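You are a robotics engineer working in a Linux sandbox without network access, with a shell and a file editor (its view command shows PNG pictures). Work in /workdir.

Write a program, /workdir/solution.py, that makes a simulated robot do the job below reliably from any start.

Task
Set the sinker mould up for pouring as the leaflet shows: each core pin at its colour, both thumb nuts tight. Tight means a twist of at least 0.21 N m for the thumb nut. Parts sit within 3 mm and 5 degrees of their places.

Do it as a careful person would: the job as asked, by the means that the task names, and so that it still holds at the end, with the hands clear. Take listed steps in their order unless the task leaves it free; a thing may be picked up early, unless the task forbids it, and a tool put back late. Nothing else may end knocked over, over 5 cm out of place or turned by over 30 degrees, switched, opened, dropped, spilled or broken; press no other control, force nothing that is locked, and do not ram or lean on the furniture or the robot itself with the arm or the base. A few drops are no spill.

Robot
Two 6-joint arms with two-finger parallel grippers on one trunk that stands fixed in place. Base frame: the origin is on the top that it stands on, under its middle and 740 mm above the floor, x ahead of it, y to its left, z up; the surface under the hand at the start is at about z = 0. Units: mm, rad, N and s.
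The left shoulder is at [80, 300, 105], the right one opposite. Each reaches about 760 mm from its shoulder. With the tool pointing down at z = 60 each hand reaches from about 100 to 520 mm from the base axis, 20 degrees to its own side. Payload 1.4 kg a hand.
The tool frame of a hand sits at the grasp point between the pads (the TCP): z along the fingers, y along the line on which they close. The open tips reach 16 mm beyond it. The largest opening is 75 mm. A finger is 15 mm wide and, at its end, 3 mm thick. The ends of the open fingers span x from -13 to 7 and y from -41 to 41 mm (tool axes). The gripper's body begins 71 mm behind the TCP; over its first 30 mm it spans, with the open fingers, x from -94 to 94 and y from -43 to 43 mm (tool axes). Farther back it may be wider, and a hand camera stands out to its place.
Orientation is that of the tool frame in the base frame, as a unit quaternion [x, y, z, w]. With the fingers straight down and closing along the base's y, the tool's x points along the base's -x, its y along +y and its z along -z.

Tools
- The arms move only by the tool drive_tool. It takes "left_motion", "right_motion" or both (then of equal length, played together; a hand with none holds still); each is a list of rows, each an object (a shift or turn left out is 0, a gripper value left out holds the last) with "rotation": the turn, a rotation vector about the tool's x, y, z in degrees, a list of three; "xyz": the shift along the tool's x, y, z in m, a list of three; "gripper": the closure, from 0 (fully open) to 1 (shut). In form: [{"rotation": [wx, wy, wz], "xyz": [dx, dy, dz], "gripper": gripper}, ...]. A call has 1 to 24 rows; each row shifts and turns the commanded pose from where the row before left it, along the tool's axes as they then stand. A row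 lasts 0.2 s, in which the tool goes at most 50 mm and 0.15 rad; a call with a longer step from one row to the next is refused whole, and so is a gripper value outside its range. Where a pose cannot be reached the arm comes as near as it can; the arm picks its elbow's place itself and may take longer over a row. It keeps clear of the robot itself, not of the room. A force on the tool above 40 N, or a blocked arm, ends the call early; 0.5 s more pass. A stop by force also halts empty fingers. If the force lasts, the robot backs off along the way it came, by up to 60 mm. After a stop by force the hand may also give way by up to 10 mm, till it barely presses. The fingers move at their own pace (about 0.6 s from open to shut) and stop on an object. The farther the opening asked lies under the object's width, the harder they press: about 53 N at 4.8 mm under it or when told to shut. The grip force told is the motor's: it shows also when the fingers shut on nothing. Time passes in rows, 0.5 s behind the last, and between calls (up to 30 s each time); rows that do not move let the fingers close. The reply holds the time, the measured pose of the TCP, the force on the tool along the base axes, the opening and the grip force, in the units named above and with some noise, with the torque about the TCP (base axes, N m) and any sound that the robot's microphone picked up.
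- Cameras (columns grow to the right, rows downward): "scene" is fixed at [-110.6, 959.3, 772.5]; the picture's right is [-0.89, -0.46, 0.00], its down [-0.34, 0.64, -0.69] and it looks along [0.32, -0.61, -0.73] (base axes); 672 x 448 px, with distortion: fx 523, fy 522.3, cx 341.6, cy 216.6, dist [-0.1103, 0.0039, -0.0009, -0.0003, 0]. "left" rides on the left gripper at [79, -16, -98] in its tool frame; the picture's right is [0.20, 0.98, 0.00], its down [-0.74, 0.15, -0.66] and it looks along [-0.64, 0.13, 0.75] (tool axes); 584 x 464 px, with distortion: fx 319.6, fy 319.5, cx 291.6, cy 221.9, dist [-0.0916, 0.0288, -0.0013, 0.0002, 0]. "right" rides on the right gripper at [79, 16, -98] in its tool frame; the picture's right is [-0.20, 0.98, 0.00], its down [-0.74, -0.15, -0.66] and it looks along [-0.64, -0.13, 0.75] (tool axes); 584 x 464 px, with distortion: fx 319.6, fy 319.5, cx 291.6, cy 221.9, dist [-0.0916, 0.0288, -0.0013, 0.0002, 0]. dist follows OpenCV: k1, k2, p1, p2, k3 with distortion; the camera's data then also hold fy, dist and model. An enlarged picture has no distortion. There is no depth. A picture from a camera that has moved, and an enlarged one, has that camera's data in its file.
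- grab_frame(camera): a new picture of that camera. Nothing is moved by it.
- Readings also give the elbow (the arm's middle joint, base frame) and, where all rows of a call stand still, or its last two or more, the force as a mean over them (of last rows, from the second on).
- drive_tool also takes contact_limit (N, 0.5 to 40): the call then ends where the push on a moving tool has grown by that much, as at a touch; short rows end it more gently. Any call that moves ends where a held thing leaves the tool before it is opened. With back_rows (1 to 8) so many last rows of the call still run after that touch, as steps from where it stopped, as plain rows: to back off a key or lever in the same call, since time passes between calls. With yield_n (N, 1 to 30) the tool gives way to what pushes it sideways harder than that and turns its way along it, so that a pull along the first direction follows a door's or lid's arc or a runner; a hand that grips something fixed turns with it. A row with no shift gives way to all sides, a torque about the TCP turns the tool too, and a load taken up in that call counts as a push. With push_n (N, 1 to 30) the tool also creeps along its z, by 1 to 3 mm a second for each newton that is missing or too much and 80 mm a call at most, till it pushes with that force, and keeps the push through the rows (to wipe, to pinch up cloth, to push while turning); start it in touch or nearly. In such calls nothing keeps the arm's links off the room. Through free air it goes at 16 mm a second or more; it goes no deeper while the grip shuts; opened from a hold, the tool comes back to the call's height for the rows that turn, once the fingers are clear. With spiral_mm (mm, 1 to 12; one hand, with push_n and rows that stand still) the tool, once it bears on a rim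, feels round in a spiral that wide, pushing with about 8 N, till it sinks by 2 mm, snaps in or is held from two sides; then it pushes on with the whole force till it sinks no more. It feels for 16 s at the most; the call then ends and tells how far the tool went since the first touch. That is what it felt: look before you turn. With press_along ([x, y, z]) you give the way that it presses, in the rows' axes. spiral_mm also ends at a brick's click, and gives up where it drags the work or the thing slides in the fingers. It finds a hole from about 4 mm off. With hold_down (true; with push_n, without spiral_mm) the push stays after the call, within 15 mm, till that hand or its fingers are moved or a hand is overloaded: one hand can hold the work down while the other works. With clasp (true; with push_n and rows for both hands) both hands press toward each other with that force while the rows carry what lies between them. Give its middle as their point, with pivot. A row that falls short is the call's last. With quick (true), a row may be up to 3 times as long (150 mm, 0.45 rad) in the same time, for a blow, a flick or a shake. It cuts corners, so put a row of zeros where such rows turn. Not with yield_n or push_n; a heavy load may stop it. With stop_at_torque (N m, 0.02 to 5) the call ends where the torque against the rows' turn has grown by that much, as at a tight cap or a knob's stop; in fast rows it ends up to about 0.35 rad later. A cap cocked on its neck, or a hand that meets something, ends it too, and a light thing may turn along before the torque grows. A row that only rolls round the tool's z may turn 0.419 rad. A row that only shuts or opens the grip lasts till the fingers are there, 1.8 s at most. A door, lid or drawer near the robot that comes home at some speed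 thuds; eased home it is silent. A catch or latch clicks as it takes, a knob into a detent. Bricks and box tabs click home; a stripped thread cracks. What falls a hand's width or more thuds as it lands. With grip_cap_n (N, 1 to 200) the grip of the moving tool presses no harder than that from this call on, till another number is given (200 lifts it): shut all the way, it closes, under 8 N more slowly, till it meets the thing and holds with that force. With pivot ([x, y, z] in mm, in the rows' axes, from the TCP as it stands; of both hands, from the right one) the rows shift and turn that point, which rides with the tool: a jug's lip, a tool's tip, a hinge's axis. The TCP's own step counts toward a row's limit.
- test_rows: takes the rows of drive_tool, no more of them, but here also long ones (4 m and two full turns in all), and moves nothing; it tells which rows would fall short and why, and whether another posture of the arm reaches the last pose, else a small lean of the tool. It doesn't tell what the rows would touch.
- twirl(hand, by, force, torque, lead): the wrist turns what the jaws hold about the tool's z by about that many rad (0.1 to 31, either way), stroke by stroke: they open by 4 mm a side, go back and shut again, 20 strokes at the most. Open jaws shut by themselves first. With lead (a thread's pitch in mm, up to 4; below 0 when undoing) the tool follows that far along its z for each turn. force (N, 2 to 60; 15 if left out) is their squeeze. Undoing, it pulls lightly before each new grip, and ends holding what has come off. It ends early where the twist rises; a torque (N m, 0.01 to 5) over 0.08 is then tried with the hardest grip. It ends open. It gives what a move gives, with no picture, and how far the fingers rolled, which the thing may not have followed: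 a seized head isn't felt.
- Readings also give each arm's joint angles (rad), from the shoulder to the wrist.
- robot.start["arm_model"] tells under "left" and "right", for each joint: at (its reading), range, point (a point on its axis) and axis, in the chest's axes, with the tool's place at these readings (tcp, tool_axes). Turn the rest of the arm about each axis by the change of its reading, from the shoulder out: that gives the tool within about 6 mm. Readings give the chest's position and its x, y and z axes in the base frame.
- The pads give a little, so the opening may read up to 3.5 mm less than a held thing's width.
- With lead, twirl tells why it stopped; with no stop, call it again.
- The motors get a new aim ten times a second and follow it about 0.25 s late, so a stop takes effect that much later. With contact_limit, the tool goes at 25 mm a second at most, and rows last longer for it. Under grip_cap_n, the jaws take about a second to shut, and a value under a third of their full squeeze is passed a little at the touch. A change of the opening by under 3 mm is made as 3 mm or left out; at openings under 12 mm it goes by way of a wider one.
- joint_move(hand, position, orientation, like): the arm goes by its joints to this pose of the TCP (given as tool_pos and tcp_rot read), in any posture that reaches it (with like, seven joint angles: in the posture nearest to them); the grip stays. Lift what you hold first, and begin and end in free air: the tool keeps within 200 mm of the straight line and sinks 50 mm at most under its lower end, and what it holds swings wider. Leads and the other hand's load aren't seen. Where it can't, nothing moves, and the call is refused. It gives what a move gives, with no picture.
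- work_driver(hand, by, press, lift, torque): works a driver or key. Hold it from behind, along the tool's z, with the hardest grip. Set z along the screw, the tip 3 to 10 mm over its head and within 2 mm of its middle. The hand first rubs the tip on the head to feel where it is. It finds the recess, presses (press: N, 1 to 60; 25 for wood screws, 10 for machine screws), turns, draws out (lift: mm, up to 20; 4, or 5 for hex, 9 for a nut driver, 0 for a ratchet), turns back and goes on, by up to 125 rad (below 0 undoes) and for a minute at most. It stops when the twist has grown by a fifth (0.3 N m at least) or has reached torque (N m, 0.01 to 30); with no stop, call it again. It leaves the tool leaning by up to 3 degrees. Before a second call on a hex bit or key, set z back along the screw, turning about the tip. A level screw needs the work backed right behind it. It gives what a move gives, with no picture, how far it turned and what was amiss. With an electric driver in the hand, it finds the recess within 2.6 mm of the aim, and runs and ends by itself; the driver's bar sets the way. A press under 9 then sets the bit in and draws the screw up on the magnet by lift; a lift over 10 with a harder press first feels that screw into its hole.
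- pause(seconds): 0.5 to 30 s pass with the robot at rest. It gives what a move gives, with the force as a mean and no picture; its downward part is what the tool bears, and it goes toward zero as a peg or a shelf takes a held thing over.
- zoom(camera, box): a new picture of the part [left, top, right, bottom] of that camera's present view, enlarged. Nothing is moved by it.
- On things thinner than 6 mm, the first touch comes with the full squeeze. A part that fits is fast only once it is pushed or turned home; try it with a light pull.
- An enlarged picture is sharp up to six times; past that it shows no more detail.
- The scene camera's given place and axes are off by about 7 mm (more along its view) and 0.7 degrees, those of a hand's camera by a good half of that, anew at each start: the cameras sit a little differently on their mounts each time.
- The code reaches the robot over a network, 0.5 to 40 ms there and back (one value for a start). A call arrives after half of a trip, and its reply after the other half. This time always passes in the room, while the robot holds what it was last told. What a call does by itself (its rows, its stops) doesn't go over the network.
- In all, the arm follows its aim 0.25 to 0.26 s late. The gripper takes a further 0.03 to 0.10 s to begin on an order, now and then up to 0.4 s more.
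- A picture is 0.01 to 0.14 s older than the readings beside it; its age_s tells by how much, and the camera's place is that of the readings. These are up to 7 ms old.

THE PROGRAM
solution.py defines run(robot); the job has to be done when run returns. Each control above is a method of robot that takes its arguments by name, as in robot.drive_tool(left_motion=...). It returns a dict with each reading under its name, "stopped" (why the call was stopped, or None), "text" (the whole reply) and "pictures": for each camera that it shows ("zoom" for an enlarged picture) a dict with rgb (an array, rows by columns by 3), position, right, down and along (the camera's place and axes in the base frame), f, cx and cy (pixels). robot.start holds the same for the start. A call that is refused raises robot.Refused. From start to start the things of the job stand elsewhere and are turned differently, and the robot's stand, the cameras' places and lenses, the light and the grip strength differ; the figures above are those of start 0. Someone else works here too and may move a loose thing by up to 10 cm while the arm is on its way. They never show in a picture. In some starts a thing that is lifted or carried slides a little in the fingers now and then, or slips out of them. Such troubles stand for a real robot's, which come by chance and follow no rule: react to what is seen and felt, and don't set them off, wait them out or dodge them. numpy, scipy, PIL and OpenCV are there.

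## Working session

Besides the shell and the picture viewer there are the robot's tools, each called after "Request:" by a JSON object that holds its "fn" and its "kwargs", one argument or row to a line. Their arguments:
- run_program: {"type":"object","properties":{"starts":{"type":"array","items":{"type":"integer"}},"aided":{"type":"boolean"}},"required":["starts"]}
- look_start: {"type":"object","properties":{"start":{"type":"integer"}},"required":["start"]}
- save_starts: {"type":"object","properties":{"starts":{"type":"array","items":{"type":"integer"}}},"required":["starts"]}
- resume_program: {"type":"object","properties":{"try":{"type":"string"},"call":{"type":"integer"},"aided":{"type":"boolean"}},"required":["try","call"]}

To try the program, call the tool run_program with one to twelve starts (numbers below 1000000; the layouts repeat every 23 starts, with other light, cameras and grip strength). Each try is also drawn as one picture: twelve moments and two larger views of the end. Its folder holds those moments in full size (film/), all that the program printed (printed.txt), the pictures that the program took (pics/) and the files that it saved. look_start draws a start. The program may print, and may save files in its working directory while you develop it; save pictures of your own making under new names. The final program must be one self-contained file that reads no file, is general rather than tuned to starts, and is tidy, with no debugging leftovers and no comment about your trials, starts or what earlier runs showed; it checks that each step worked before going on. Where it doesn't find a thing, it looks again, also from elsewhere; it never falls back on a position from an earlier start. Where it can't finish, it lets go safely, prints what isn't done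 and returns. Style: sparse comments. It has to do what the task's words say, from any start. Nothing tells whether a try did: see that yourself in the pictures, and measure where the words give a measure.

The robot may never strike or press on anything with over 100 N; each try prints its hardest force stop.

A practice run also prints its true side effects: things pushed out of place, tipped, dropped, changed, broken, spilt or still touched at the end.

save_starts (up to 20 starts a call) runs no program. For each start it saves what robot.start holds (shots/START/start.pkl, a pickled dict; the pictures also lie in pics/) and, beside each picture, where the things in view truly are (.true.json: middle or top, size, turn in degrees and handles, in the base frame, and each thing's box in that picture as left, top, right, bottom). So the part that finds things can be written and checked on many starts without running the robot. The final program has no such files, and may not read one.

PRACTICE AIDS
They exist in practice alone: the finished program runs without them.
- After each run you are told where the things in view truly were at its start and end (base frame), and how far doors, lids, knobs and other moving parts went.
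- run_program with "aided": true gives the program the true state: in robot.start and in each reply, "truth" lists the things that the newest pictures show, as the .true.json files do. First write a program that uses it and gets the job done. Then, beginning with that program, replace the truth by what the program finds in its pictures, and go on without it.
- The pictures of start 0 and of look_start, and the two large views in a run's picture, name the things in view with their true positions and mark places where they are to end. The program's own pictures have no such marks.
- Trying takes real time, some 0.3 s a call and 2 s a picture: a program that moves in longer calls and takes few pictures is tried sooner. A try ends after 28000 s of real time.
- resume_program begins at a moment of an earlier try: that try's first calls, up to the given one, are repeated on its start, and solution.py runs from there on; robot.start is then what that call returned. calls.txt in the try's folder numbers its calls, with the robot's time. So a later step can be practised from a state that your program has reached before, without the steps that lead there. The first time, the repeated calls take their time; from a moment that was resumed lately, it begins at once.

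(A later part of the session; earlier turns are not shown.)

```bash
cd /workdir && cat src/40_world.py src/50_eyes.py
```

```text
# ---------------------------------------------------------------- room to move

CELL = 10.
GRID = np.dstack(np.meshgrid(np.arange(-250, 761, CELL), np.arange(-950, 951, CELL), 0., indexing='ij'))
LEVELS = (0, 10, 20, 30, 45, 60, 80, 100, 130, 160, 200, 240, 300)
UNSEEN = 500.
SLACKS = (0, 1, 12)  # how far the map is taken to overstate things, as other ways run out


class World:
    """The known things, and a map of how high anything else may stand."""

    def __init__(self):
        self.things = [Thing('stand', np.eye(4))]
        x, y = GRID[..., 0], GRID[..., 1]
        self.height = np.where((x > 0) & (x < 640) & (abs(y) < 400),
                               np.clip(2 * (x - 425), 170, 280), UNSEEN)
        self.bare = np.zeros(x.shape, bool)
        self.surveyed = False
        self.shunned = []  # poses of the tool at which there was trouble
        self.fields = {}

    def named(self, *names):
        return [thing for thing in self.things if thing.name in names]

    def loose(self, name):
        return sorted((t for t in self.named(name) if not t.placed), key=lambda t: -t.score)

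    def likely(self, name):
        things = self.loose(name)
        return [t for t in things if t.score > things[0].score - 0.15]

    def forget(self, *things):
        self.things = [thing for thing in self.things if thing not in things]

    def thin_out(self, name):
        """Forgets the poorest finds of a kind, of which there are more than there can be."""
        missing = KINDS[name].count - sum(t.placed for t in self.named(name))
        self.forget(*self.loose(name)[missing + (missing > 0 and name in ROUND):])

    def fixtures(self, but=None):
        """The solids of the large things."""
        return [(t, box) for t in self.named('mould', 'top', *BOARDS) if t is not but for box in t.kind.solids]

    def levels(self, spot, thing=None):
        """The heights of what a thing at that spot might rest on."""
        tops = [(0., -1.)] + [(t.at[2] + box[2] + box[5], beside(apply(inv(t.T), spot), box))
                              for t, box in self.fixtures(thing) if t.upright]
        floor = max(z for z, outside in tops if outside < 0 and z < 11)
        return [z for z, outside in tops if outside < 10 and z >= floor]

    def carve(self, view):
        """Lowers the map to the rays that end on wood or on a known thing."""
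        shade = view.shade_map()
        free = cv2.medianBlur(has_tint(shade, 'brown').astype(np.uint8), 3)
        for thing in self.things:
            for box in thing.kind.solids:
                view.paint(free, np.minimum(apply(thing.T, hull(box)), (np.inf, np.inf, 70)), 8, 1)
        room = cv2.distanceTransform(np.pad(free[1:-1, 1:-1], 1), cv2.DIST_L2, 3)
        # The fixed camera may see in under a leaning leaflet.
        trusted = (GRID[..., 0] < 420) | (view.camera != 'scene')
        for z in LEVELS:
            points = GRID + z * UP
            clear = sample(room, view.project(points)) > 6 * view.scale(points)
            self.height[clear & trusted & view.steep(points) & (self.height > z)] = z
        uv = view.project(GRID)
        self.bare |= view.shows(uv) & view.steep(GRID) & has_tint(sample(shade, uv), 'wood')
        self.fields = {}

    def heights(self, bold):
        """The map with the leaflets leaning back; if bold, with all else sloping like them."""
        x, clear = GRID[..., 0], self.height == 0
        foot = ndimage.minimum_filter1d(np.where(clear, x, 415).max(0), 5)
        slope = np.where((x > foot) & clear.any(0), 2 * (x - foot), UNSEEN)
        if bold:
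            slope = np.minimum(slope, 2 * ndimage.distance_transform_edt(~clear, CELL)) - 15
        heights = np.where(x < 640, np.minimum(self.height, slope), self.height)
        if not self.surveyed and not self.named('peg board'):
            # The map cannot show anything as thin as the stem on that board.
            for mould in self.named('mould'):
                heights = np.maximum(heights, 165 * (norm(GRID - mould.at) > 240))
        return heights

    def gaps_to_map(self, balls, slack):
        bold = slack > 0
        if bold not in self.fields:
            above = (np.arange(UNSEEN // CELL + 4) + 0.5) * CELL > self.heights(bold)[..., None]
            self.fields[bold] = ndimage.distance_transform_edt(above, CELL)
        cells = (balls[:, :3] - GRID[0, 0] - UP * CELL / 2) / CELL
        gaps = ndimage.map_coordinates(self.fields[bold], cells.T, order=1, mode='nearest')
        return gaps - balls[:, 3] + slack


class Room:
    """Measures how far an arm and its load keep from everything else."""

    def __init__(self, world, arm, other, skip=(), slack=0.):
        self.world, self.arm, self.slack = world, arm, slack
        skip = [*skip, arm.load] + [t for t in world.named(*ROUND) if slack == SLACKS[-1] and not (t.sure or t.placed)]
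        boxes = [(shift(*-box[:3]) @ inv(thing.T), box) for thing in world.things
                 if thing not in skip for box in thing.kind.solids]
        self.frames, self.boxes = (np.array(column) for column in zip(*boxes))
        frames = other.frames(other.q)
        self.balls = np.vstack([POLE, arm_balls(frames), carry(frames[-1], ROUGH_HAND)])
        self.guarded = other.guarded(other.q)

    def gaps(self, balls, which=slice(None)):
        frames, boxes = self.frames[which], self.boxes[which, None]
        local = balls[:, :3] @ frames[:, :3, :3].transpose(0, 2, 1) + frames[:, None, :3, 3]
        out = abs(local) - boxes[..., 3:6]
        flat = out[..., :2] + boxes[..., 6:]
        side = norm(np.maximum(flat, 0)) + np.minimum(flat.max(-1), 0) - boxes[..., 6]
        return (np.hypot(np.maximum(side, 0), np.maximum(out[..., 2], 0))
                + np.minimum(np.maximum(side, out[..., 2]), 0) - balls[:, 3])

    def around(self, balls):
        """The least gaps from these balls to the known things and to the map."""
        middle = balls[:, :3].mean(0)
        bound = np.array([[*middle, (norm(balls[:, :3] - middle) + balls[:, 3]).max()]])
        near = self.gaps(bound)[:, 0] < 40
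        return self.gaps(balls, near).min(initial=40), self.world.gaps_to_map(balls, self.slack).min()

    def at(self, q, width):
        return self.clearances(q, width).min()

    def clearances(self, q, width, load=None):
        frames = self.arm.frames(q)
        hand = hand_balls(round(width))
        hand = carry(frames[-1], hand if load is None else np.vstack([hand, load]))
        limbs = arm_balls(frames)
        rough = np.vstack([limbs, carry(frames[-1], ROUGH_HAND)])
        return np.r_[self.around(hand), self.around(limbs[-4:]), (hand[:, 2] - hand[:, 3]).min() * 2,
                     ball_gap(rough[2:], self.balls) + 15, self.to_guard(q, width) if rough[-5:, 0].min() < 260 else 40]

    def to_guard(self, q, width):
        hand = carry(self.arm.nominal(q), guarded_hand(self.arm.side, round(width)))
        return ball_gap(hand, np.vstack([self.guarded, self.arm.guarded(q)])) - 2 + self.slack / 3


def ball_gap(a, b):
    return (norm(a[:, None, :3] - b[:, :3]) - a[:, 3:] - b[:, 3]).min()


def raised(arm, q, height):
    """A like posture with the TCP at that height, leaning outward where the wrist must."""
    q = q.copy()
    for _ in range(30):
        tcp = arm.tool(q)[:3, 3]
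        if tcp[2] > height - 1:
            break
        J = arm.jacobian(q, tcp)[:, 1:4] * np.repeat([0.3, 1, 40], [2, 1, 3])[:, None]
        J[:, 2] *= q[3] < JOINT_HIGH[3] - 0.06
        q[1:4] += np.linalg.solve(J.T @ J + 200 * np.eye(3), J[2] * min(height - tcp[2], 20))
        q = np.clip(q, JOINT_LOW + 0.04, JOINT_HIGH - 0.04)
    return q


def route(room, goal, width, margin):
    """A path of joint angles to the goal, as low as keeps the margin; or None."""
    arm = room.arm
    load = carry(arm.hold, balls_of(arm.load.kind)) if arm.load else None
    ends = [(arm.tool(q)[:3, 3], room.clearances(q, width, load) - 2) for q in (arm.q, goal)]

    def shortfall(q):
        tcp = arm.tool(q)[:3, 3]
        needed = np.min([np.minimum(gaps, max(gaps.min(), 0)) + 0.1 * norm(tcp - end) for end, gaps in ends], 0)
        return (np.minimum(needed, margin) - room.clearances(q, width, load)).max()

    paths = [[raised(arm, arm.q, z), raised(arm, goal, z), goal] for z in (0, 110, 150, 200, 260, 330)]
    folded = [np.r_[q[0], FOLDED[1:]] for q in (arm.q, goal)]
    paths += [[a, *via, b, goal] for a, b, _ in (paths[0], paths[4])
              for via in ([np.mean(folded, 0)], folded[:1], folded[1:], folded)]
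    best, least = None, 0.6 * margin
    for path in paths:
        worst = max(map(shortfall, densified([arm.q, *path], 0.05)))
        if worst <= 0:
            return path
        if worst < least:
            best, least = path, worst
    return best


# ---------------------------------------------------------------- looking

SPOTS = GRID[20:86:2, ::2].reshape(-1, 3)  # where parts are looked for
MOULD_SPAN = np.array([(x, y, z) for x in (-85, 0, 85) for y, z in ((-72, 8), (27, 26))], float)


class Eyes:
    def __init__(self, robot, rig):
        self.robot, self.rig = robot, rig
        self.lenses = robot.start['pictures']
        self.woods = {camera: [] for camera in self.lenses}
        for camera, picture in self.lenses.items():
            self.note_wood(self.view(camera, picture))

    def note_wood(self, view):
        uv = view.project(SPOTS[abs(SPOTS[:, 1]) < 550])
        uv = uv[view.shows(uv)]
        woods = self.woods[view.camera]
        if len(uv) > 60:
            shade = shades(sample(view.rgb, uv))
            woods.append(np.median(shade[shade[:, 1] < np.percentile(shade[:, 1], 15) + 0.12], 0))
        view.wood = np.median(woods, 0)

    def view(self, camera, picture, q=None):
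        q = self.rig.arms[camera].q if camera in SIDES and q is None else q
        view = View(picture, self.rig.camera(camera, q), camera, q)
        if self.woods[camera]:
            view.wood = np.median(self.woods[camera], 0)
        for arm in self.rig.arms.values():
            own = arm.name == camera
            frames = arm.frames(q if own else arm.q)
            for body in hand_bodies(arm.width, own):
                view.hide(apply(frames[-1], body), 1.5 if own else 12)
            for ball in arm_balls(frames):
                view.hide(np.array([ball[:3], ball[:3]]), ball[3])
        view.hide(POLE[:, :3], 25)
        return view

    def wide(self, camera):
        view = self.view(camera, self.robot.grab_frame(camera=camera)['pictures'][camera])
        self.note_wood(view)
        return view

    def finder(self, camera, q=None):
        """The camera's field of view, without taking a picture."""
        return self.view(camera, self.lenses[camera], q)

    def zoom(self, finder, middle, times):
        size = np.ceil(finder.size / np.clip(times, 1.05, 6))
        corner = np.round(np.clip(middle - size / 2, 0, finder.size - size))
        reply = self.robot.zoom(camera=finder.camera, box=[int(v) for v in (*corner, *corner + size)])
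        return self.view(finder.camera, reply['pictures']['zoom'])

    def close(self, camera, points, margin):
        """An enlarged view of these points and a margin round them."""
        finder = self.finder(camera)
        uv, rim = finder.project(points), margin * finder.scale(points.mean(0))
        low, high = (np.clip(v, 0, finder.size) for v in (uv.min(0) - rim, uv.max(0) + rim))
        return self.zoom(finder, (low + high) / 2, (finder.size / (high - low + 1)).min())

    def tiles(self, wide, weights):
        """Enlarged views that cover the weighted spots, the likeliest first."""
        weights = weights * wide.sees(SPOTS)
        if not weights.any():
            return
        times = np.clip(1.8 / np.average(wide.scale(SPOTS), weights=weights), 1.5, 6)
        half, uv = wide.size / times / 2, wide.project(SPOTS)
        ticks = [np.linspace(h, s - h, int(np.ceil((times - 1) / step)) + 1)
                 for h, s, step in zip(half, wide.size, (0.85, 0.8))]
        tiles = [(weights[np.all(abs(uv - middle) < 0.85 * half, 1)].sum(), middle) for middle in product(*ticks)]
        for gain, middle in sorted(tiles, reverse=True):
            if gain > 0.015 * weights.sum():
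                yield self.zoom(wide, np.array(middle), times)


def lookouts(arm):
    """Postures from which the hand's camera looks down on the table."""
    low, high = [-2., -0.8, 0.5, 0.7, 0.55, -1.95], [2., 0.9, 2.4, 1.48, 2.59, 1.95]
    postures = np.random.default_rng(0).uniform(low, high, (8000, 6))
    postures[::2, 3] = high[3]
    return [q for q in postures if 110 < arm.tool(q)[2, 3] < 380
            and arm.camera(q)[2, :3] @ (0, -0.3, 0.95) < -0.68]


class Scout:
    """Moves the arms through free air, calibrates them and finds things."""

    def __init__(self, robot):
        self.robot = robot
        self.rig, self.world = Rig(robot), World()
        self.eyes = Eyes(robot, self.rig)
        self.arms = list(self.rig.arms.values())
        self.lookouts = {arm: lookouts(arm) for arm in self.arms}
        self.feet = {arm: Thing('foot', arm.base) for arm in self.arms}
        self.world.things += self.feet.values()
        self.ready = []
        self.mould = None
        self.spilt = False  # whether a part has been let fall

    @property
    def shut(self):
        return any(top.placed for top in self.world.named('top'))

    def other(self, arm):
        return self.arms[arm is self.arms[0]]

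    def room(self, arm, skip=(), slack=0.):
        return Room(self.world, arm, self.other(arm), skip, slack)

    def margin(self, arm):
        return 18 if arm in self.ready else 32

    def go(self, arm, q, width=None, slack=0.):
        for room in (self.room(arm, slack=more) for more in SLACKS if more >= slack):
            path = route(room, q, max(arm.width, width or 0), self.margin(arm))
            # Only an arm that stands where the map shows no room may take it less strictly.
            if path or room.at(arm.q, arm.width) > 0:
                break
        if path is None:
            raise Trouble('no clear way')
        if arm.drift > 200:
            arm.jump(raised(arm, arm.q, arm.tool()[2, 3] + 8))
        arm.follow(path, 0.5 if arm.load else 0.75, width)
        if abs(arm.q - q).max() > 0.12:
            arm.drift = np.inf
            raise Trouble('the arm fell short')

    def go_to_best(self, arm, gain):
        """Goes to the lookout whose view gains most; tells whether there was one."""
        def rating(q, view):
            view.T, view.q, way = arm.camera(q), q, abs(q - arm.q).max()
            return gain(view) * (way > 0.15) / (1 + 0.12 * way)

        finder, room = self.eyes.finder(arm.name), self.room(arm)
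        rated = sorted(((rating(q, finder), q) for q in self.lookouts[arm]), key=lambda r: -r[0])
        clear = (q for worth, q in rated if worth > 0 and room.at(q, arm.width) > self.margin(arm))
        for q in sorted(islice(clear, 15), key=lambda q: -rating(q, self.eyes.finder(arm.name, q)))[:5]:
            with suppress(Trouble):
                self.go(arm, q)
                return True
        return False

    def rest(self, arm):
        """Folds an arm up out of the way."""
        for swing in (-1., -0.5, 0., 0.2):
            q = np.r_[swing, FOLDED[1:]]
            if abs(arm.q - q).max() < 0.12:
                return
            if swing > 0 or self.room(arm).at(q, arm.width) > self.margin(arm):
                with suppress(Trouble):
                    self.go(arm, q)
                    return

    def hide_things(self, view, things, margin=2.):
        view = view.copy()
        for thing in things:
            for box in thing.kind.solids:
                view.hide(apply(thing.T, hull(box)), margin)
        return view

    def view_of(self, camera, thing, margin):
        """An enlarged view of a thing, that knows what may stand in front of it."""
        view, arm = self.eyes.close(camera, thing.span, margin), self.rig.arms.get(camera)
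        balls = carry(thing.T, balls_of(thing.kind))
        for fixture, box in self.world.fixtures(thing):
            if np.all(beside(apply(inv(fixture.T), balls[:, :3]), box) > balls[:, 3] + 1):
                view.screen(fixture.T, box)
        if arm and arm.load and thing.name in ROUND:
            view.paint(view.open, thing.span, 3, 1)
            for box in fingertips(arm.width):
                view.screen(arm.tool(), box)
        return view

    def see_mould(self, view, least=0.55):
        """The mould as it lies in this view; or None."""
        doubt = 2 * self.rig.doubt(view.camera, view.q, self.mould.at)
        reach, turn = 2.5 * np.sqrt(np.linalg.eigvalsh(doubt[:3, :3])[2]), 2 * np.sqrt(doubt[5, 5])
        view = self.hide_things(view, [t for t in self.world.named(*PARTS) if t.name != 'top' or not t.placed])
        seen = locate(view, 'mould', self.mould.T, doubt, max(reach, 4),
                      np.arange(-(turn // 0.025), turn / 0.025) * 0.025, shut_mould if self.shut else open_mould)
        return seen if seen.score > least else None

    def sight(self, view, seen):
        if seen:
            self.rig.sight(view, seen)
            self.mould.T = self.rig.mould
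            for arm, foot in self.feet.items():
                foot.T = arm.base

    def find_mould(self):
        cameras = ['scene']
        for y, arm in product((250, 50, 400, 150, 0), self.arms):
            for camera in cameras:
                found = find_large(self.eyes.wide(camera), 'mould', SPOTS)
                if found and found.score > 0.47:
                    view = self.eyes.close(camera, apply(found.T, MOULD_SPAN), 50)
                    found = locate(view, 'mould', found.T, spread(20, 20, 0.05, 0.1), 10, (-0.03, 0, 0.03))
                    if found.score > 0.6:
                        self.mould = Thing('mould', found.T, placed=True)
                        self.world.things.append(self.mould)
                        self.sight(view, found)
                        return
            spots = SPOTS[norm(SPOTS - (280, y * arm.side, 0)) < 170]
            self.go_to_best(arm, lambda finder: finder.sees(spots).mean() ** 4)
            cameras = [arm.name, 'scene']
        raise Trouble('the mould is not to be seen')

    def calibrate(self, arm):
        """Looks at the mould from the postures that tell most about the arm's errors."""
        def gain(finder):
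            if not finder.sees(apply(self.mould.T, MOULD_SPAN)).all() or any(
                    abs(finder.q - q).max() < 0.35 for q in visited):
                return 0
            blur = spread(0.3, 0.3, 0.002, 0.001) * (norm(finder.eye - self.mould.at) / 250) ** 4
            H, noise = self.rig.influence(arm.name, finder.q, self.mould.at)
            return np.linalg.slogdet(np.eye(6) + np.linalg.solve(noise + blur, H @ self.rig.cov @ H.T))[1]

        visited = []
        for _ in range(16):
            if self.rig.count(arm.name) >= 7:
                self.ready += [arm] * (arm not in self.ready)
                return
            if not self.rig.count('scene') or not visited:
                self.map(self.scene())
            self.rest(self.other(arm))
            if not self.go_to_best(arm, gain):
                unknown = GRID[(self.world.height > 100) & (norm(GRID - self.mould.at) < 400)][::5]
                self.go_to_best(arm, lambda finder: finder.sees(unknown[unknown[:, 0] < 420]).sum())
            view = self.eyes.wide(arm.name)
            seen = self.see_mould(view)
            if seen and all(abs(arm.q - q).max() > 0.2 for q in visited):
                close = self.eyes.close(arm.name, apply(seen.T, MOULD_SPAN), 30)
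                self.sight(close, self.see_mould(close))
                view.T = arm.camera()
            if self.rig.count(arm.name):
                self.map(view)
            visited.append(arm.q)
        raise Trouble(f'the {arm.name} hand does not see the mould')

    def scene(self):
        """A view from the fixed camera, once that has seen the mould; or None."""
        if not self.rig.count('scene'):
            view = self.eyes.close('scene', apply(self.mould.T, MOULD_SPAN), 60)
            seen = self.see_mould(view)
            if not seen:
                return None
            self.sight(view, seen)
        return self.eyes.wide('scene')

    def unmasked(self, view, name):
        """The view without the things that could be taken for one of that name."""
        view = self.hide_things(view, self.world.named(*{'top', 'stand', 'foot'} - {name}))
        if name in ('top', *BOARDS):
            return self.hide_things(view, self.world.named(*{'mould', 'peg board'} - {name}), 0)
        _, block, _, *posts = self.mould.kind.solids
        for box in (block, *posts):
            view.hide(apply(self.mould.T, hull(box)), 1)
        return self.hide_things(view, [thing for thing in self.world.named(*PARTS) if thing.placed])

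    def examine(self, camera, guess, reach):
        """A close look at a loose part; gives it as seen, resting on what is under it."""
        name = guess.name
        view = self.view_of(camera, guess, reach + 8)
        poses, turns, tilt = [shift(*guess.at)], np.arange(-0.12, 0.13, 0.02), 0.006
        axis = unit(guess.T[:3, 2] * (1, 1, 0))
        if name in COLOURS:
            poses = [lying(way * axis + slope * UP, guess.at) for way in (1, -1) for slope in (-0.12, 0.02, 0.16)]
            tilt = 0.08
        elif name == 'top' and guess.at[2] > 13:
            poses = [guess.T] + [guess.T @ pose(rz(np.pi))] * (not edge_on(apply(inv(guess.T), view.eye)))
            tilt = 0.08
        elif name == 'top':
            poses = [pose(rz(heading(guess.T[:, 0]) + turn), guess.at) for turn in (0, np.pi)]
        elif guess.upright:
            poses, turns = poses + [pose(DOWN, guess.at)] * (name == 'nut'), (0,)
        else:
            poses = [lying(way * axis, guess.at) for way in (1, -1)]
        # A nut that lies hub up fits the upright shape too, but not the other way round.
        seen = max((locate(view, name, T, spread(15, 6, tilt, 0.01 + np.ptp(turns)), reach, turns) for T in poses),
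                   key=lambda thing: thing.score * (1.5 if thing.T[2, 2] < -0.8 else 1))
        seen = self.rested(view, seen, guess, tilt)
        if name in COLOURS:
            seen = self.rested(view, pitched(view, seen, self.world.levels(seen.at), self.mould), guess, 0.01)
        elif name == 'top':
            seen.T = faced(view, seen.T)
        seen.score *= looks_right(view, name, seen.T)
        return seen

    def rested(self, view, seen, guess, tilt):
        """The part moved along the line of sight onto what is under it."""
        grazing = norm(view.eye - seen.at) < 200 and not view.steep(seen.at, 0.6)
        sink = 2 if grazing or seen.name == 'top' else 0.05
        levels = self.world.levels(seen.at, guess) + self.world.levels(apply(seen.T, (0, 0, 20)), guess)
        drop = min((seen.underside - z for z in levels), key=abs)
        if abs(drop) > 2 + sink + 8 / view.scale(seen.at) + 2 * np.sqrt(seen.cov[2, 2]):
            drop = min(0, seen.underside)
        spot = view.at_height(view.project(seen.at), seen.at[2] - drop)
        return locate(view, seen.name, pose(seen.T[:3, :3], spot), spread(5, sink, tilt, 0.05), 1) if drop else seen

    def rivals(self, found):
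        if found.name in BOARDS:
            return [t for t in self.world.named('mould', *BOARDS) if norm(t.at - found.at) < 90]
        return [t for t in self.world.named(*PARTS)
                if norm((t.at - found.at)[:2]) < (22 if t.name == found.name else 14)]

    def note(self, found):
        """Takes a find for a loose thing, unless a better one is in its place."""
        rivals = self.rivals(found)
        if found.plain and not any(t.placed or t.score > found.score for t in rivals):
            self.world.forget(*rivals)
            self.world.things.append(found)
            self.world.thin_out(found.name)

    def refit_boards(self, view):
        for board in self.world.named(*BOARDS):
            if view.sees(apply(board.T, board.kind.outline[:, :3])).mean() > 0.3:
                seen = locate(self.unmasked(view, board.name), board.name, board.T, spread(5, 0.1, 0.001, 0.03),
                              15, np.arange(-0.04, 0.05, 0.02), board.kind.shape)
                if seen.score > 0.6:
                    board.T = seen.T

    def map(self, view):
        """Notes the large things in a wide view, and the free room."""
        if view is None:
            return
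        if view.camera in SIDES:
            self.refit_boards(view)
        for name in ('top', *BOARDS):
            if not any(t.placed or t.score > 0.78 for t in self.world.named(name)):
                found = find_large(self.unmasked(view, name), name, SPOTS)
                if found and found.plain:
                    spot = view.at_height(view.project(found.at), found.kind.rest)
                    self.note(Thing(name, pose(rz(heading(found.T[:, 0])), spot), found.score))
        if self.spilt and not any(t.placed or t.score > 0.78 for t in self.world.named('top')):
            if found := find_fallen_top(view, SPOTS[norm(SPOTS - self.mould.at) < 200]):
                self.note(found)
        self.world.carve(view)

    def fallen(self, view, level):
        """Parts that lie that high on the mould."""
        view = self.hide_things(view, [thing for thing in self.world.named(*ROUND, *COLOURS) if thing.placed])
        for at in STUDS:
            view.hide(apply(self.mould.T, hull(post(4, level, STUD_TOP, at))), 1)
        view.T = shift(0, 0, -level) @ view.T
        found = [replace(thing, T=shift(0, 0, level) @ thing.T)
                 for thing in find_small(view, apply(self.mould.T, TOP_RIM[:, :3] * (1, 0.5, 0)))]
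        return [thing for thing in found if max(self.world.levels(thing.at)) > level - 1]

    def scan(self, view, names):
        clear = self.unmasked(view, '')
        finds = find_small(clear, SPOTS)
        if self.spilt:
            finds += self.fallen(view, RAIL_TOP) + self.fallen(view, PARTING + 16 * self.shut)
        if names in (['spacer'], ['nut']):
            finds += find_on_rim(clear, *names)
        for found in sorted(finds, key=lambda t: -t.score):
            known = any(t.placed or t.score > min(0.7, found.score - 0.1) for t in self.rivals(found))
            supported = max(self.world.levels(found.at)) > 0 or on_table(view, found.name, found.T)
            if found.score > found.kind.plain and supported and view.steep(found.at) and not known:
                self.note(self.examine(view.camera, found, 5))

    def found(self, *names):
        return all(sum(t.placed or t.sure for t in self.world.named(name)) >= KINDS[name].count
                   for name in names)

    def search(self, weights, names, looks):
        """Looks the weighted spots over from one place after another till these things are found."""
        weights = weights.copy()
        for turn in range(looks):
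            arm = self.ready[turn % len(self.ready)]
            self.rest(self.other(arm))
            if turn % 3 == 1:
                view = self.scene()
            else:
                likely = weights > 0.02 * weights.max()
                self.go_to_best(arm, lambda finder: weights[likely] @ finder.sees(SPOTS[likely]))
                view = self.eyes.wide(arm.name)
            if view:
                self.map(view)
                for tile in self.eyes.tiles(view, weights):
                    self.scan(tile, names)
                    if self.found(*names):
                        break
                self.world.carve(view)
                weights[view.sees(SPOTS)] *= 0.2
            if self.found(*names):
                return
```

```bash
cd /workdir && cat src/70_work.py src/80_job.py
```

```text
# ---------------------------------------------------------------- handling parts

def toe(arm):
    """The point of the load that meets the mould, in the tool frame."""
    return apply(arm.hold, (0, 0, 30 if arm.load.name in COLOURS else -arm.load.kind.rest))


def holding(arm):
    return arm.load is not None and -4 < arm.width - arm.grasp.width < 2


def pinched(thing, hold, grasp):
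    """A part's pose in the tool frame once the pads have centred and squared it."""
    R, middle = hold[:3, :3], apply(hold, (0, 0, grasp.along))
    if thing.name == 'top':
        across = R[:, abs(R[1]).argmax()]
        R = rot(np.cross(across, (0, np.sign(across[1]), 0))) @ R
    else:
        R = rot(np.cross(R[:, 2], unit(R[:, 2] * (1, 0, 1)))) @ R
    return pose(R, middle * (1, 0, 1)) @ shift(0, 0, -grasp.along)


class Carrier(Scout):
    """Finds, picks up, carries and puts down parts."""

    @contextmanager
    def attempt(self, tool):
        """A pose of the tool at which there is trouble is shunned from then on."""
        try:
            yield
        except Trouble:
            self.world.shunned.append(tool)
            raise

    def work_area(self):
        return np.exp(-norm((SPOTS - apply(self.mould.T, (-50, -20, 0))) / (330, 380, 1)) ** 4)

    def lose(self, thing):
        """Forgets where a part was, and looks for it round there."""
        self.world.forget(thing)
        self.spilt |= thing.span[:, 2].max() > 30 and norm(thing.at - self.mould.at) < 200
        self.search(np.exp(-(norm(SPOTS - thing.at * (1, 1, 0)) / 140) ** 4), [thing.name], 3)

    def look_for(self, name):
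        self.search(self.work_area(), [name], 7)
        if not self.world.loose(name):
            for arm in self.arms:
                with suppress(Trouble):
                    self.calibrate(arm)
            self.search(self.work_area() ** 0.25, [name], 9)
        if not self.world.loose(name):
            raise Trouble(f'no {name} is to be seen')

    def choose(self, slots):
        """The easiest part to take to one of these places: the part, the place and the plan."""
        pairs = [(thing, slot) for slot in slots for thing in self.world.likely(slot.name)]
        pairs = [pair for pair in pairs if pair[0].sure] or pairs
        options = []
        for slack, toll in zip(SLACKS, (0, 6, 14)):
            if any(cost < toll + 3 for cost, *_ in options):
                break
            planners = [Planner(self, thing, self.mould.T @ slot.T, slack) for thing, slot in pairs]
            plans = [planner.direct(planner.thing.T) for planner in planners]
            for i, planner in enumerate(planners):
                least = min(plan.cost for plan in plans)
                if least > 9 and (plan := planner.by_stop(least)).room:
                    plans[i] = plan
            options += [(plan.cost + toll, *pair, plan) for pair, plan in zip(pairs, plans) if plan.room]
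        if not options:
            self.lose(pairs[0][0])
            raise Trouble(f'there is no way to take the {pairs[0][0].name}')
        return min(options, key=lambda option: option[0])[1:]

    def approach(self, slots):
        """Brings an open hand over a part for one of these places, and sees that it is there."""
        for _ in range(8):
            for name in {slot.name for slot in slots}:
                if not any(thing.sure for thing in self.world.loose(name)):
                    self.look_for(name)
            thing, slot, plan = self.choose(slots)
            arm = plan.room.arm
            if arm not in self.ready:
                self.calibrate(arm)
                continue
            self.rest(self.other(arm))
            with self.attempt(plan.pick):
                self.go(arm, above(arm, plan.pick, 45), plan.grasp.opening, plan.room.slack)
                if self.still_there(thing, plan, 20):
                    arm.settle(arm.tool(above(arm, plan.pick, 17)), plan.grasp.pinch, 1.2)
                    if not self.eyes.finder(arm.name).steep(thing.at, 0.5) or self.still_there(thing, plan, 6):
                        return thing, slot, plan
        raise Trouble(f'the {slots[0].name} is not where it was seen')

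    def still_there(self, thing, plan, reach):
        """Looks at the part under the hand and fits the plan to it; tells whether that still holds."""
        arm = plan.room.arm
        seen = self.examine(arm.name, thing, reach)
        if not (seen.plain or thing.sure and seen.score > 0.36 and norm(seen.at - thing.at) < 4):
            self.world.shunned.append(plan.pick)
            self.rise(arm, 30)
            self.lose(thing)
            return False
        planned, hold = plan.pick, plan.grasp.hold
        allowed = crowding(plan.room, planned, plan.grasp) + 2
        if reach > 10 and any(norm(board.at - thing.at) < 170 for board in self.world.named(*BOARDS)):
            self.refit_boards(self.eyes.wide(arm.name))
            plan.room = self.room(arm, [thing], plan.room.slack)
        thing.T = min(alike(thing.name, seen.T), key=lambda T: rows_between(planned, T @ inv(hold)))
        thing.score, plan.pick = max(thing.score, seen.score), thing.T @ inv(hold)
        off = between(planned, plan.pick)
        return (norm(off[:3]) < reach and norm(off[3:]) < 0.3 and strain(arm, plan.pick) < np.inf
                and crowding(plan.room, plan.pick, plan.grasp) < allowed)

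    def rise(self, arm, lift):
        tool = arm.tool(np.clip(arm.q, JOINT_LOW + 0.036, JOINT_HIGH - 0.036))
        arm.follow([above(arm, tool, z) for z in np.linspace(0, lift, 6)[1:]], 0.22)

    def pick(self, thing, plan):
        arm = plan.room.arm
        with self.attempt(plan.pick):
            if arm.glide(plan.pick, plan.grasp.pinch, 0.1)[2] > 3:
                raise Trouble(f'the fingers do not get down to the {thing.name}')
            arm.grip(0, grip_cap_n=7)
            arm.grip(0, grip_cap_n=200)
            arm.load, arm.grasp, arm.origin = thing, plan.grasp, thing.T
            arm.hold = pinched(thing, inv(arm.tool()) @ thing.T, plan.grasp)
            self.see_load(arm, lifted=False)
        self.rise(arm, 45)

    def see_load(self, arm, lifted=True):
        """Measures how the part sits in the fingers; once lifted, it may have slid."""
        thing, tool = arm.load, arm.tool()
        if not holding(arm):
            raise Trouble(f'the {thing.name} is not in the fingers')
        thing.T = tool @ arm.hold
        view = self.view_of(arm.name, thing, 10)
        pinch = tool @ shift(*arm.grasp.pinch)
        ways = freedoms(pinch, thing.at)

        def look(play, reach, swing=0., slide=0.):
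            # The pads square a pin better than its shaft can be told from a groove.
            play = np.multiply(play, (1, 0.2, 1, 0.02, 1, 0.02) if thing.name in COLOURS else 1)
            T = pinch @ pose(ry(swing)) @ inv(pinch) @ thing.T @ shift(slide, 0, 0)
            seen = locate(view, thing.name, T, (ways * play) @ (ways * play).T, reach, shape=thing.kind.shape)
            if thing.name in COLOURS and seen.score:
                # The fingers may hide most of a pin, so only what shows of it counts.
                seen.score = clarity(view, thing.kind.shape, seen.T) - 0.1
            return seen

        seen = look((3, 1, 0.5, 0.008, 0.01, 0.012), 4)
        if lifted:
            swings = np.arange(-0.3, 0.31, 0.075) if thing.name in COLOURS and seen.score < 0.65 else [0.]
            slides = np.arange(-54, 55, 6) if thing.name == 'top' and seen.score < 0.55 else [0.]
            slid = max((look((1.5, 0.3, 4, 0.008, 0.1, 0.012), 8, *way) for way in product(swings, slides)),
                       key=lambda t: t.score)
            handicap = -0.03 if thing.name in ROUND else 0.08
            if norm(seen.at - thing.at) > 0.7 or slid.score > seen.score + handicap:
                seen = slid
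        if seen.score > 0.35:
            thing.T, arm.hold = seen.T, inv(tool) @ seen.T
        return seen

    def hover(self, arm, goal, lift):
        """Carries the load to over its goal; gives the goal turned as the hand holds it."""
        thing = arm.load
        for slack in np.repeat(SLACKS, 2):
            _, tool = best_tool(self.room(arm, slack=slack), thing.name, shift(0, 0, 2) @ goal,
                                replace(arm.grasp, play=8), hold=arm.hold)
            if tool is not None:
                with suppress(Trouble), self.attempt(tool):
                    self.go(arm, above(arm, tool, lift + 15), slack=slack)
                    arm.follow([above(arm, tool, lift - 2)], 0.25)
                    return shift(0, 0, -2) @ tool @ arm.hold
                if arm.drift == np.inf or not holding(arm):
                    break
        raise Trouble(f'there is no way to set the {thing.name} down')

    def let_go(self, arm, play):
        thing, arm.load = arm.load, None
        thing.T = arm.tool() @ arm.hold
        arm.relax()
        arm.grip(max(13, arm.grasp.width + play))
        self.rise(arm, max(45, thing.span[:, 2].max() + 30 - arm.tool()[2, 3]))

    def lay_down(self, arm, place):
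        thing = arm.load
        place = self.hover(arm, place, 15)
        self.see_load(arm)
        tool = place @ inv(arm.hold)
        with self.attempt(tool):
            arm.settle(shift(0, 0, 5) @ tool, arm.hold[:3, 3], 1.5)
            arm.glide(tool, arm.hold[:3, 3], 0.05, 0.015, 1.5)
        self.let_go(arm, max(15, arm.grasp.play - 3))
        thing.T = place

    def fetch(self, slots):
        """Picks up a part in a grasp that can take it to one of these places."""
        for _ in range(8):
            thing, slot, plan = self.approach(slots)
            self.pick(thing, plan)
            if plan.grasp.aside:
                self.put_aside(plan.room.arm)
            elif plan.stop is None:
                return plan.room.arm, slot
            else:
                self.lay_down(plan.room.arm, plan.stop)
        raise Trouble(f'the {thing.name} cannot be brought round')

    def put_aside(self, arm):
        """Puts the load down where it is easy to take again. A tipped part gets a quarter turn towards upright."""
        def options():
            for place in free_places(room, thing, stance, tcp):
                again = best_tool(room, thing.name, place, regrasp, 12 if regrasp.tilt == END_TILT else 6)[0]
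                for tip, spin in tips if again < np.inf else ():
                    T = shift(0, 0, 0.3 * arm.grasp.width * tip) @ place @ pose(rz(spin) @ ry(tip))
                    cost, tool = best_tool(room, thing.name, T, replace(arm.grasp, play=18), 16, arm.hold)
                    if tool is not None:
                        yield cost + again + 25 * tip + norm(T[:3, 3] - tcp) / 100, T, place

        self.rise(arm, max(10, 90 - arm.tool()[2, 3]))
        thing, tcp = arm.load, arm.tool()[:3, 3]
        stance, regrasp, tips = resting(thing.kind, thing.upright), thing.kind.grasp, [(0, 0)]
        if thing.name == 'top':
            stance, regrasp = righting(arm.grasp)
        elif thing.name in ROUND and arm.grasp.aside:
            upright = abs(arm.grasp.tilt) < np.pi / 2
            stance, regrasp = resting(thing.kind, upright), replace(regrasp, tilt=0 if upright else RIM_TILT)
            tips = list(product((0.45, 0.55) if upright and thing.name != 'dowel' else (0.1, 0.16), SPINS[::2]))
        room = self.room(arm, slack=1)
        _, T, place = min(islice(options(), 100), key=lambda option: option[0], default=(0, arm.origin, arm.origin))
        if place is arm.origin:
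            self.world.shunned.append(place @ inv(arm.hold))
        self.lay_down(arm, T)
        thing.T = place

    def lower(self, arm):
        """Sets the load down on whatever is under it."""
        thing = arm.load
        thing.T = arm.tool() @ arm.hold
        drop = thing.span[:, 2].min() - max(self.world.levels(thing.at, thing))
        arm.follow(arm.line_to(shift(0, 0, -drop) @ arm.tool()), 0.1)
        self.let_go(arm, 15)

    def free_hands(self):
        """After a mishap: puts down what is held, and lifts the hands off the work."""
        for put_down, arm in product([self.put_aside] * 3 + [self.lower] * 2, self.arms):
            with suppress(Trouble):
                if arm.drift == np.inf:
                    arm.regain()
                if holding(arm):
                    put_down(arm)
                elif arm.load or arm.tool()[2, 3] < 100:
                    thing, arm.load = arm.load, None
                    arm.grip(min(OPEN, arm.width + 8))
                    self.rise(arm, max(10, 110 - arm.tool()[2, 3]))
                    if thing:
                        thing.T = arm.tool() @ arm.hold
                        self.lose(thing)


# ---------------------------------------------------------------- the job

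# Steps along and across the camera's view, which is least sure of depth.
TAPS = sorted(1.2 * np.array(list(product(range(3, -4, -1), (-1, 0, 1), [0]))), key=lambda p: norm(p * (1, 1.8, 1)))
SHAFT = np.array([(0, 0, 22), (0, 0, 70)])
NUT = KINDS['nut'].grasp
TIGHT, FIRM = 0.45, 0.34  # N m as read, of which the joints' friction takes up to 0.1


def in_groove(T, place, within=(1.3, 2.3, 3.5)):
    """Whether a pin at T, in the mould's frame, lies in its place."""
    off = apply(T, SHAFT) - apply(place, SHAFT)
    return np.all(abs(off) < within)


def excess(T, slot):
    """How far a part at T, in the mould's frame, stands over its place."""
    return Thing(slot.name, T).span[:, 2].max() - slot.span[:, 2].max()


def seated(T, slot):
    if slot.name in COLOURS:
        return in_groove(T, slot.T)
    if slot.name == 'top' and T[2, 2] < 0:
        return False
    return excess(T, slot) < {'dowel': 1.4, 'top': 1.8, 'spacer': 3, 'nut': 2.2}[slot.name]


def nearest(arm, arc):
    return np.argmin([abs(q[5] - arm.q[5]) for q in arc])


def leaflet(colours):
    """The places of each step's parts, in the mould's frame."""
    return {'dowels': [Thing('dowel', shift(*hole, 27)) for hole in HOLES],
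            'core pins': [Thing(colour, lying((0, 1, 0), (x, -45, PARTING))) for colour, x in zip(colours, GROOVES)],
            'top half': [Thing('top', shift(0, 0, 34))],
            'spacers': [Thing('spacer', shift(*stud, 47)) for stud in STUDS],
            'thumb nuts': [Thing('nut', shift(*stud, 59.5)) for stud in STUDS]}


class Job(Carrier):
    def __init__(self, robot):
        super().__init__(robot)
        self.steps = leaflet(COLOURS)

    def survey(self):
        for arm in self.arms:
            self.rest(arm)
        self.find_mould()
        self.calibrate(min(self.arms, key=lambda arm: norm(arm.foot[:3, 3] - apply(self.mould.T, (-60, 0, 0)))))
        self.search(self.work_area(), PARTS + BOARDS, 6)
        self.world.surveyed = True
        self.steps = leaflet(self.read_marks())

    def read_marks(self):
        """The colours of the marks, in the order of the grooves."""
        spots = [apply(self.mould.T, frame(x - 6, x + 6, -71, -68, 8.4, 2)[:, :3]) for x in GROOVES]
        arm, votes = self.ready[0], np.zeros((3, 3))
        for _ in range(6):
            view = self.hide_things(self.eyes.close(arm.name, np.vstack(spots), 40), self.world.named(*COLOURS))
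            for i, points in enumerate(spots):
                if view.sees(points).mean() > 0.4:
                    votes[i] += [has_tint(view.shade(points), colour) for colour in COLOURS]
            *_, second, best = sorted((votes[range(3), order].sum(), order) for order in permutations(range(3)))
            if best[0] > second[0] and (votes[range(3), best[1]] > 0).sum() > 1:
                return [COLOURS[i] for i in best[1]]
            self.rest(self.other(arm))
            self.go_to_best(arm, lambda finder: finder.sees(np.vstack(spots)).all()
                            * unit(finder.eye - spots[1][0]) @ self.mould.T[:3, :3] @ (0, -0.4, 1))
        raise Trouble('the colour marks cannot be read')

    def mould_here(self, arm):
        """The mould's pose by this arm's readings in its present posture."""
        if arm.load:
            arm.load.T = arm.tool() @ arm.hold
        view = self.eyes.wide(arm.name)
        seen = self.see_mould(view, 0.3)
        if seen and seen.score > 0.7 and not arm.load and not self.shut:
            self.sight(view, seen)
            return arm.camera() @ inv(view.T) @ seen.T
        return seen.T if seen else self.mould.T

    def line_up(self, arm, place, height):
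        """Brings the load to that height over its place; gives the tool's pose at the place."""
        self.see_load(arm)
        for turn in range(3):
            tool = self.mould_here(arm) @ place @ inv(arm.hold)
            miss = apply(arm.tool(), toe(arm)) - apply(tool, toe(arm)) - height * UP
            if turn and norm(miss * (1, 1, 0.3)) < 0.6:
                break
            arm.settle(shift(0, 0, height) @ tool, toe(arm), 0.6)
        return tool

    def pass_catch(self, arm, tool, height):
        """Lowers the load past that height; taps round the place where it catches."""
        for i, tap in enumerate(TAPS):
            aside = shift(*rz(heading(arm.camera()[:3, 2])) @ tap)
            goal = shift(0, 0, height - 5.5) @ aside @ tool
            if i:
                arm.glide(shift(0, 0, 9) @ goal, toe(arm), 0.1)
                arm.settle(shift(0, 0, 9) @ goal, toe(arm), 0.6)
            miss = arm.glide(goal, toe(arm), 0.08)[2]
            if arm.load.name == 'dowel':
                passed = arm.press(goal, toe(arm), 9 + i / 3)[2] < miss - 0.5
            else:
                passed = miss < 2
            if passed:
                return aside @ tool
        raise Trouble(f'the {arm.load.name} does not go in')

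    def press_in(self, arm, slot, tool):
        """Presses a dowel into its hole, and sees that it has not just slid in the fingers."""
        if arm.press(tool, toe(arm), 15)[2] > 0.5:
            arm.press(tool, toe(arm), 21)
        arm.relax()
        T = self.see_placed(arm, arm.load, slot)
        arm.hold = inv(arm.tool()) @ arm.load.T
        if excess(T, slot) > 6:
            raise Trouble('the dowel does not go in')

    def bed_pin(self, arm, place):
        for _ in range(5):
            arm.glide(self.line_up(arm, place, 4.5), toe(arm), 0.05, 0.015, press=1.5)
            self.see_load(arm)
            if in_groove(inv(self.mould_here(arm)) @ arm.load.T, place, (0.8, 1.4, 3.2)):
                return

    def insert(self, arm, slot, place):
        name, catches = slot.name, slot.kind.catches
        if name in COLOURS:
            self.bed_pin(arm, place)
            return
        tool = self.line_up(arm, place, catches[0] + 3)
        for height in catches:
            tool = self.pass_catch(arm, tool, height)
        if name == 'nut':
            self.start_thread(arm, tool @ arm.hold)
        elif name == 'dowel':
            self.press_in(arm, slot, tool)
        elif not any(arm.press(tool, toe(arm), force)[2] < 4.5 for force in (5, 9)):
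            raise Trouble(f'the {name} does not go down')

    def arc(self, arm, T, hold, least=4):
        """The longest run of postures that turn a nut at T clockwise."""
        room = self.room(arm, [t for t in self.world.named('nut', 'spacer') if norm(t.at - T[:3, 3]) < 40], 1)
        runs = [[]]
        for spin in np.arange(0, -11, -0.12):
            q = arm.joints(T @ pose(rz(spin)) @ inv(hold))
            if q is not None and abs(q[5]) < 1.9 and room.at(q, 48) > 10:
                runs[-1].append(q)
            else:
                runs.append([])
        arc = max(runs, key=len)
        if len(arc) < least:
            raise Trouble('there is no room to turn the nut')
        return arc

    def turner(self, arm, slot):
        """Brings the other arm to a nut if this one has too short a stroke there; gives the arm."""
        def stroke(arm):
            return len(self.arc(arm, self.mould.T @ slot.T, NUT.hold, 0))

        if stroke(arm) < 18:
            self.rest(arm)
            arm = max(self.arms, key=stroke)
            self.calibrate(arm)
            self.look_over(arm, [slot])
        return arm

    def turn_to(self, arm, arc, index, pace):
        here = nearest(arm, arc)
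        arm.follow([arc[i] for i in np.linspace(here, index, abs(here - index) + 1).round().astype(int)], pace)

    def start_thread(self, arm, T):
        arc = self.arc(arm, shift(0, 0, 7) @ T, arm.hold)
        arm.grip(0, grip_cap_n=12)
        arm.follow(arc[nearest(arm, arc):], 0.6, press=3)

    def set_in(self, arm, slot):
        """Inserts the load and lets it go. What has caught or fallen there is left for a look."""
        try:
            goal = self.hover(arm, self.mould.T @ slot.T, slot.kind.catches[0] + 12)
            with self.attempt(goal @ inv(arm.hold)):
                self.insert(arm, slot, inv(self.mould.T) @ goal)
        except Trouble:
            arm.regain()
            off = between(self.mould.T @ slot.T, arm.tool() @ arm.hold)
            depth = slot.kind.catches[0] - off[2]
            caught = depth > {'dowel': 10, 'nut': 4}.get(slot.name, np.inf)
            if norm(off[:2]) > 10 or depth < -8 or holding(arm) and not caught:
                raise
        self.let_go(arm, 9)

    def see_placed(self, arm, thing, slot):
        """Looks at a part that should be at its place; gives its pose in the mould's frame."""
        mould = self.mould_here(arm)
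        if slot.name in COLOURS:
            expected, doubt, turns = mould @ slot.T, spread(3, 0.6, 0.02, 0.05), (-0.06, -0.03, 0, 0.03, 0.06)
        else:
            expected, doubt, turns = mould @ shift(0, 0, 2) @ slot.T, spread(0.4, 5, 0.005, 0.005), (0,)
        view = self.view_of(arm.name, Thing(slot.name, expected), 14)
        seen = locate(view, slot.name, expected, doubt, 7, turns, dowel_head if slot.name == 'dowel' else None)
        if slot.name in COLOURS:
            seen.score *= looks_right(view, slot.name, seen.T)
        elif slot.name == 'top':
            seen.T = faced(view, seen.T)
        T = inv(mould) @ seen.T
        least = 0.62 if slot.name == 'dowel' and not arm.load else 0.45
        if seen.score < least or norm((T[:3, 3] - slot.at)[:2]) > 2.5 or excess(T, slot) < -2.5:
            raise Trouble(f'the {slot.name} is not at its place')
        thing.T = seen.T
        return T

    def look_over(self, arm, slots):
        """Goes to another posture from which the hand sees these places well."""
        points = apply(self.mould.T, np.vstack([slot.span for slot in slots]))
        self.go_to_best(arm, lambda finder: finder.sees(points).all() * finder.scale(points).min()
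                        * finder.sees(apply(self.mould.T, MOULD_SPAN)).mean())

    def push_home(self, arm, thing, force):
        """Presses on a dowel's head with the shut fingertips."""
        end = (1, 0, TIP)
        head = shift(*apply(thing.T, (0, 0, 14)))
        _, tool = best_tool(self.room(arm, [thing], 1), 'dowel', head, Grasp(0, end, play=0))
        if tool is None:
            raise Trouble('there is no way to press on the dowel')
        self.go(arm, above(arm, tool, 30), 0, 1)
        arm.settle(shift(0, 0, 4) @ tool, end, 0.7)
        arm.glide(shift(0, 0, -2) @ tool, end, 0.05, 0.01)
        arm.press(shift(0, 0, -2) @ tool, end, force)
        self.rise(arm, 35)
        arm.grip(thing.kind.grasp.opening)

    def stroke(self, arm, arc):
        """Turns a nut along the arc with a grip that can slip; tells whether it ran freely."""
        self.turn_to(arm, arc, 0, 0.9)
        arm.grip(0, grip_cap_n=16)
        ran = False
        with suppress(Trouble):
            arm.follow(arc, 0.7, press=1.5, stop_at_torque=0.12)
            arm.relax()
            ran = True
        arm.grip(NUT.opening)
        if arm.drift > 300:
            arm.regain()
        return ran

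    def wring(self, arm, arc):
        """Twists a nut with the full grip; gives the twist that it has borne."""
        index = max(0, len(arc) // 2 - 3)
        self.turn_to(arm, arc, index, 0.9)
        arm.settle(arm.tool(arc[index]), NUT.pinch, 1.)
        arm.grip(0, grip_cap_n=10)
        arm.grip(0, grip_cap_n=200)
        arm.relax()
        start, turn, twists = arm.tool(), 0., [0.] * 4
        while np.mean(twists[-4:]) < TIGHT and len(twists) < 60:
            turn += np.clip(TIGHT + 0.07 - arm.twist, -0.1, 0.25) / 10
            got = arm.wring(start, turn)
            twists.append(arm.twist)
            if got > min(0.7, abs(arc[-1][5] - arc[index][5]) - 0.1):
                break
        arm.relax()
        arm.grip(NUT.opening)
        return np.mean(twists[-4:])

    def tighten(self, arm, thing, slot):
        """Runs a nut down its stud stroke by stroke, and twists it tight."""
        arc = self.arc(arm, shift(*thing.at[:2], slot.at[2]), NUT.hold)
        self.go(arm, above(arm, arm.tool(arc[nearest(arm, arc)]), 35), NUT.opening, 1)
        heights = [excess(self.see_placed(arm, thing, slot), slot)]
        arc = self.arc(arm, shift(*thing.at[:2], slot.at[2]), NUT.hold)
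        arm.glide(arm.tool(arc[nearest(arm, arc)]), NUT.pinch)
        low, twists = heights[0] < 1.2, [0.]
        for _ in range(200 // len(arc) * 4):
            if low:
                twists.append(self.wring(arm, arc))
                if twists[-1] >= TIGHT or min(twists[-2:]) >= FIRM:
                    self.rise(arm, 45)
                    return
            ran = self.stroke(arm, arc)
            heights.append(excess(self.see_placed(arm, thing, slot), slot))
            low = heights[-1] < 2.2 and (not ran or heights[-2] - heights[-1] < 0.25)
        raise Trouble('the nut does not come tight')

    def finish(self, arm, thing, slot):
        """Sees that a part sits in its place; sends a dowel or a nut home."""
        there = False
        for force in (28, 34, 38, 44, 44):
            try:
                T, there = self.see_placed(arm, thing, slot), True
                if slot.name == 'nut':
                    self.tighten(arm, thing, slot)
                elif slot.name == 'dowel' and not seated(T, slot):
                    self.push_home(arm, thing, force)
                else:
                    return seated(T, slot)
                if seated(self.see_placed(arm, thing, slot), slot):
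                    return True
            except Trouble:
                self.free_hands()
            self.look_over(arm, [slot])
        if there:
            raise Impasse(f'a {slot.name} does not go home')
        self.lose(thing)
        raise Trouble(f'the {slot.name} is not at its place')

    def check_pins(self):
        """Sees that no core pin has been pushed out of its groove."""
        def stays(slot):
            with suppress(Trouble):
                return in_groove(self.see_placed(arm, copy(slot), slot), slot.T, (1.5, 2.6, 4))

        arm, slots = self.ready[0], self.steps['core pins']
        self.rest(self.other(arm))
        for _ in range(3):
            self.look_over(arm, slots)
            slots = [slot for slot in slots if not stays(slot)]
            if not slots:
                return
        for slot in slots:
            for thing in (slot, *self.world.named(slot.name)):
                thing.placed = False
        raise Trouble('a core pin has left its groove')

    def confirm(self, arm, thing, slot):
        if slot.name == 'nut':
            arm = self.turner(arm, slot)
        if not self.finish(arm, thing, slot):
            raise Trouble(f'the {slot.name} does not sit right')
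        thing.T, thing.placed, slot.placed = self.mould.T @ slot.T, True, True
        self.world.thin_out(slot.name)

    def uncover(self):
        """Takes off a top half that lies on the mould but not in its place."""
        if not self.world.named('top'):
            self.look_for('top')
        for top in self.world.loose('top'):
            if top.at[2] > 13 and norm(top.at - self.mould.at) < 130:
                self.put_aside(self.fetch([Thing('top', shift(0, 0, STUD_TOP + 20))])[0])

    def install(self, slots):
        """Puts a part in one of these places."""
        self.uncover()
        if slots[0].name == 'top':
            self.check_pins()
        arm, slot = self.fetch(slots)
        thing = arm.load
        self.set_in(arm, slot)
        self.confirm(arm, thing, slot)

    def undone(self):
        return [step for step, slots in self.steps.items() if not all(slot.placed for slot in slots)]

    def assemble(self):
        mishaps = []
        while undone := self.undone():
            try:
                self.install([slot for slot in self.steps[undone[0]] if not slot.placed])
            except Trouble as trouble:
                mishaps.append((undone[0], str(trouble)))
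                if mishaps.count(mishaps[-1]) > 5 or len(mishaps) > 30:
                    raise
                self.free_hands()
                if any(arm.load for arm in self.arms):
                    raise

    def work(self):
        try:
            self.survey()
            self.assemble()
            print('The mould is set up.')
        except Exception as reason:
            print(f'Not done: {", ".join(self.undone())} ({reason}).')
            self.free_hands()
        for arm in self.arms:
            self.rest(arm)


def run(robot):
    Job(robot).work()
```

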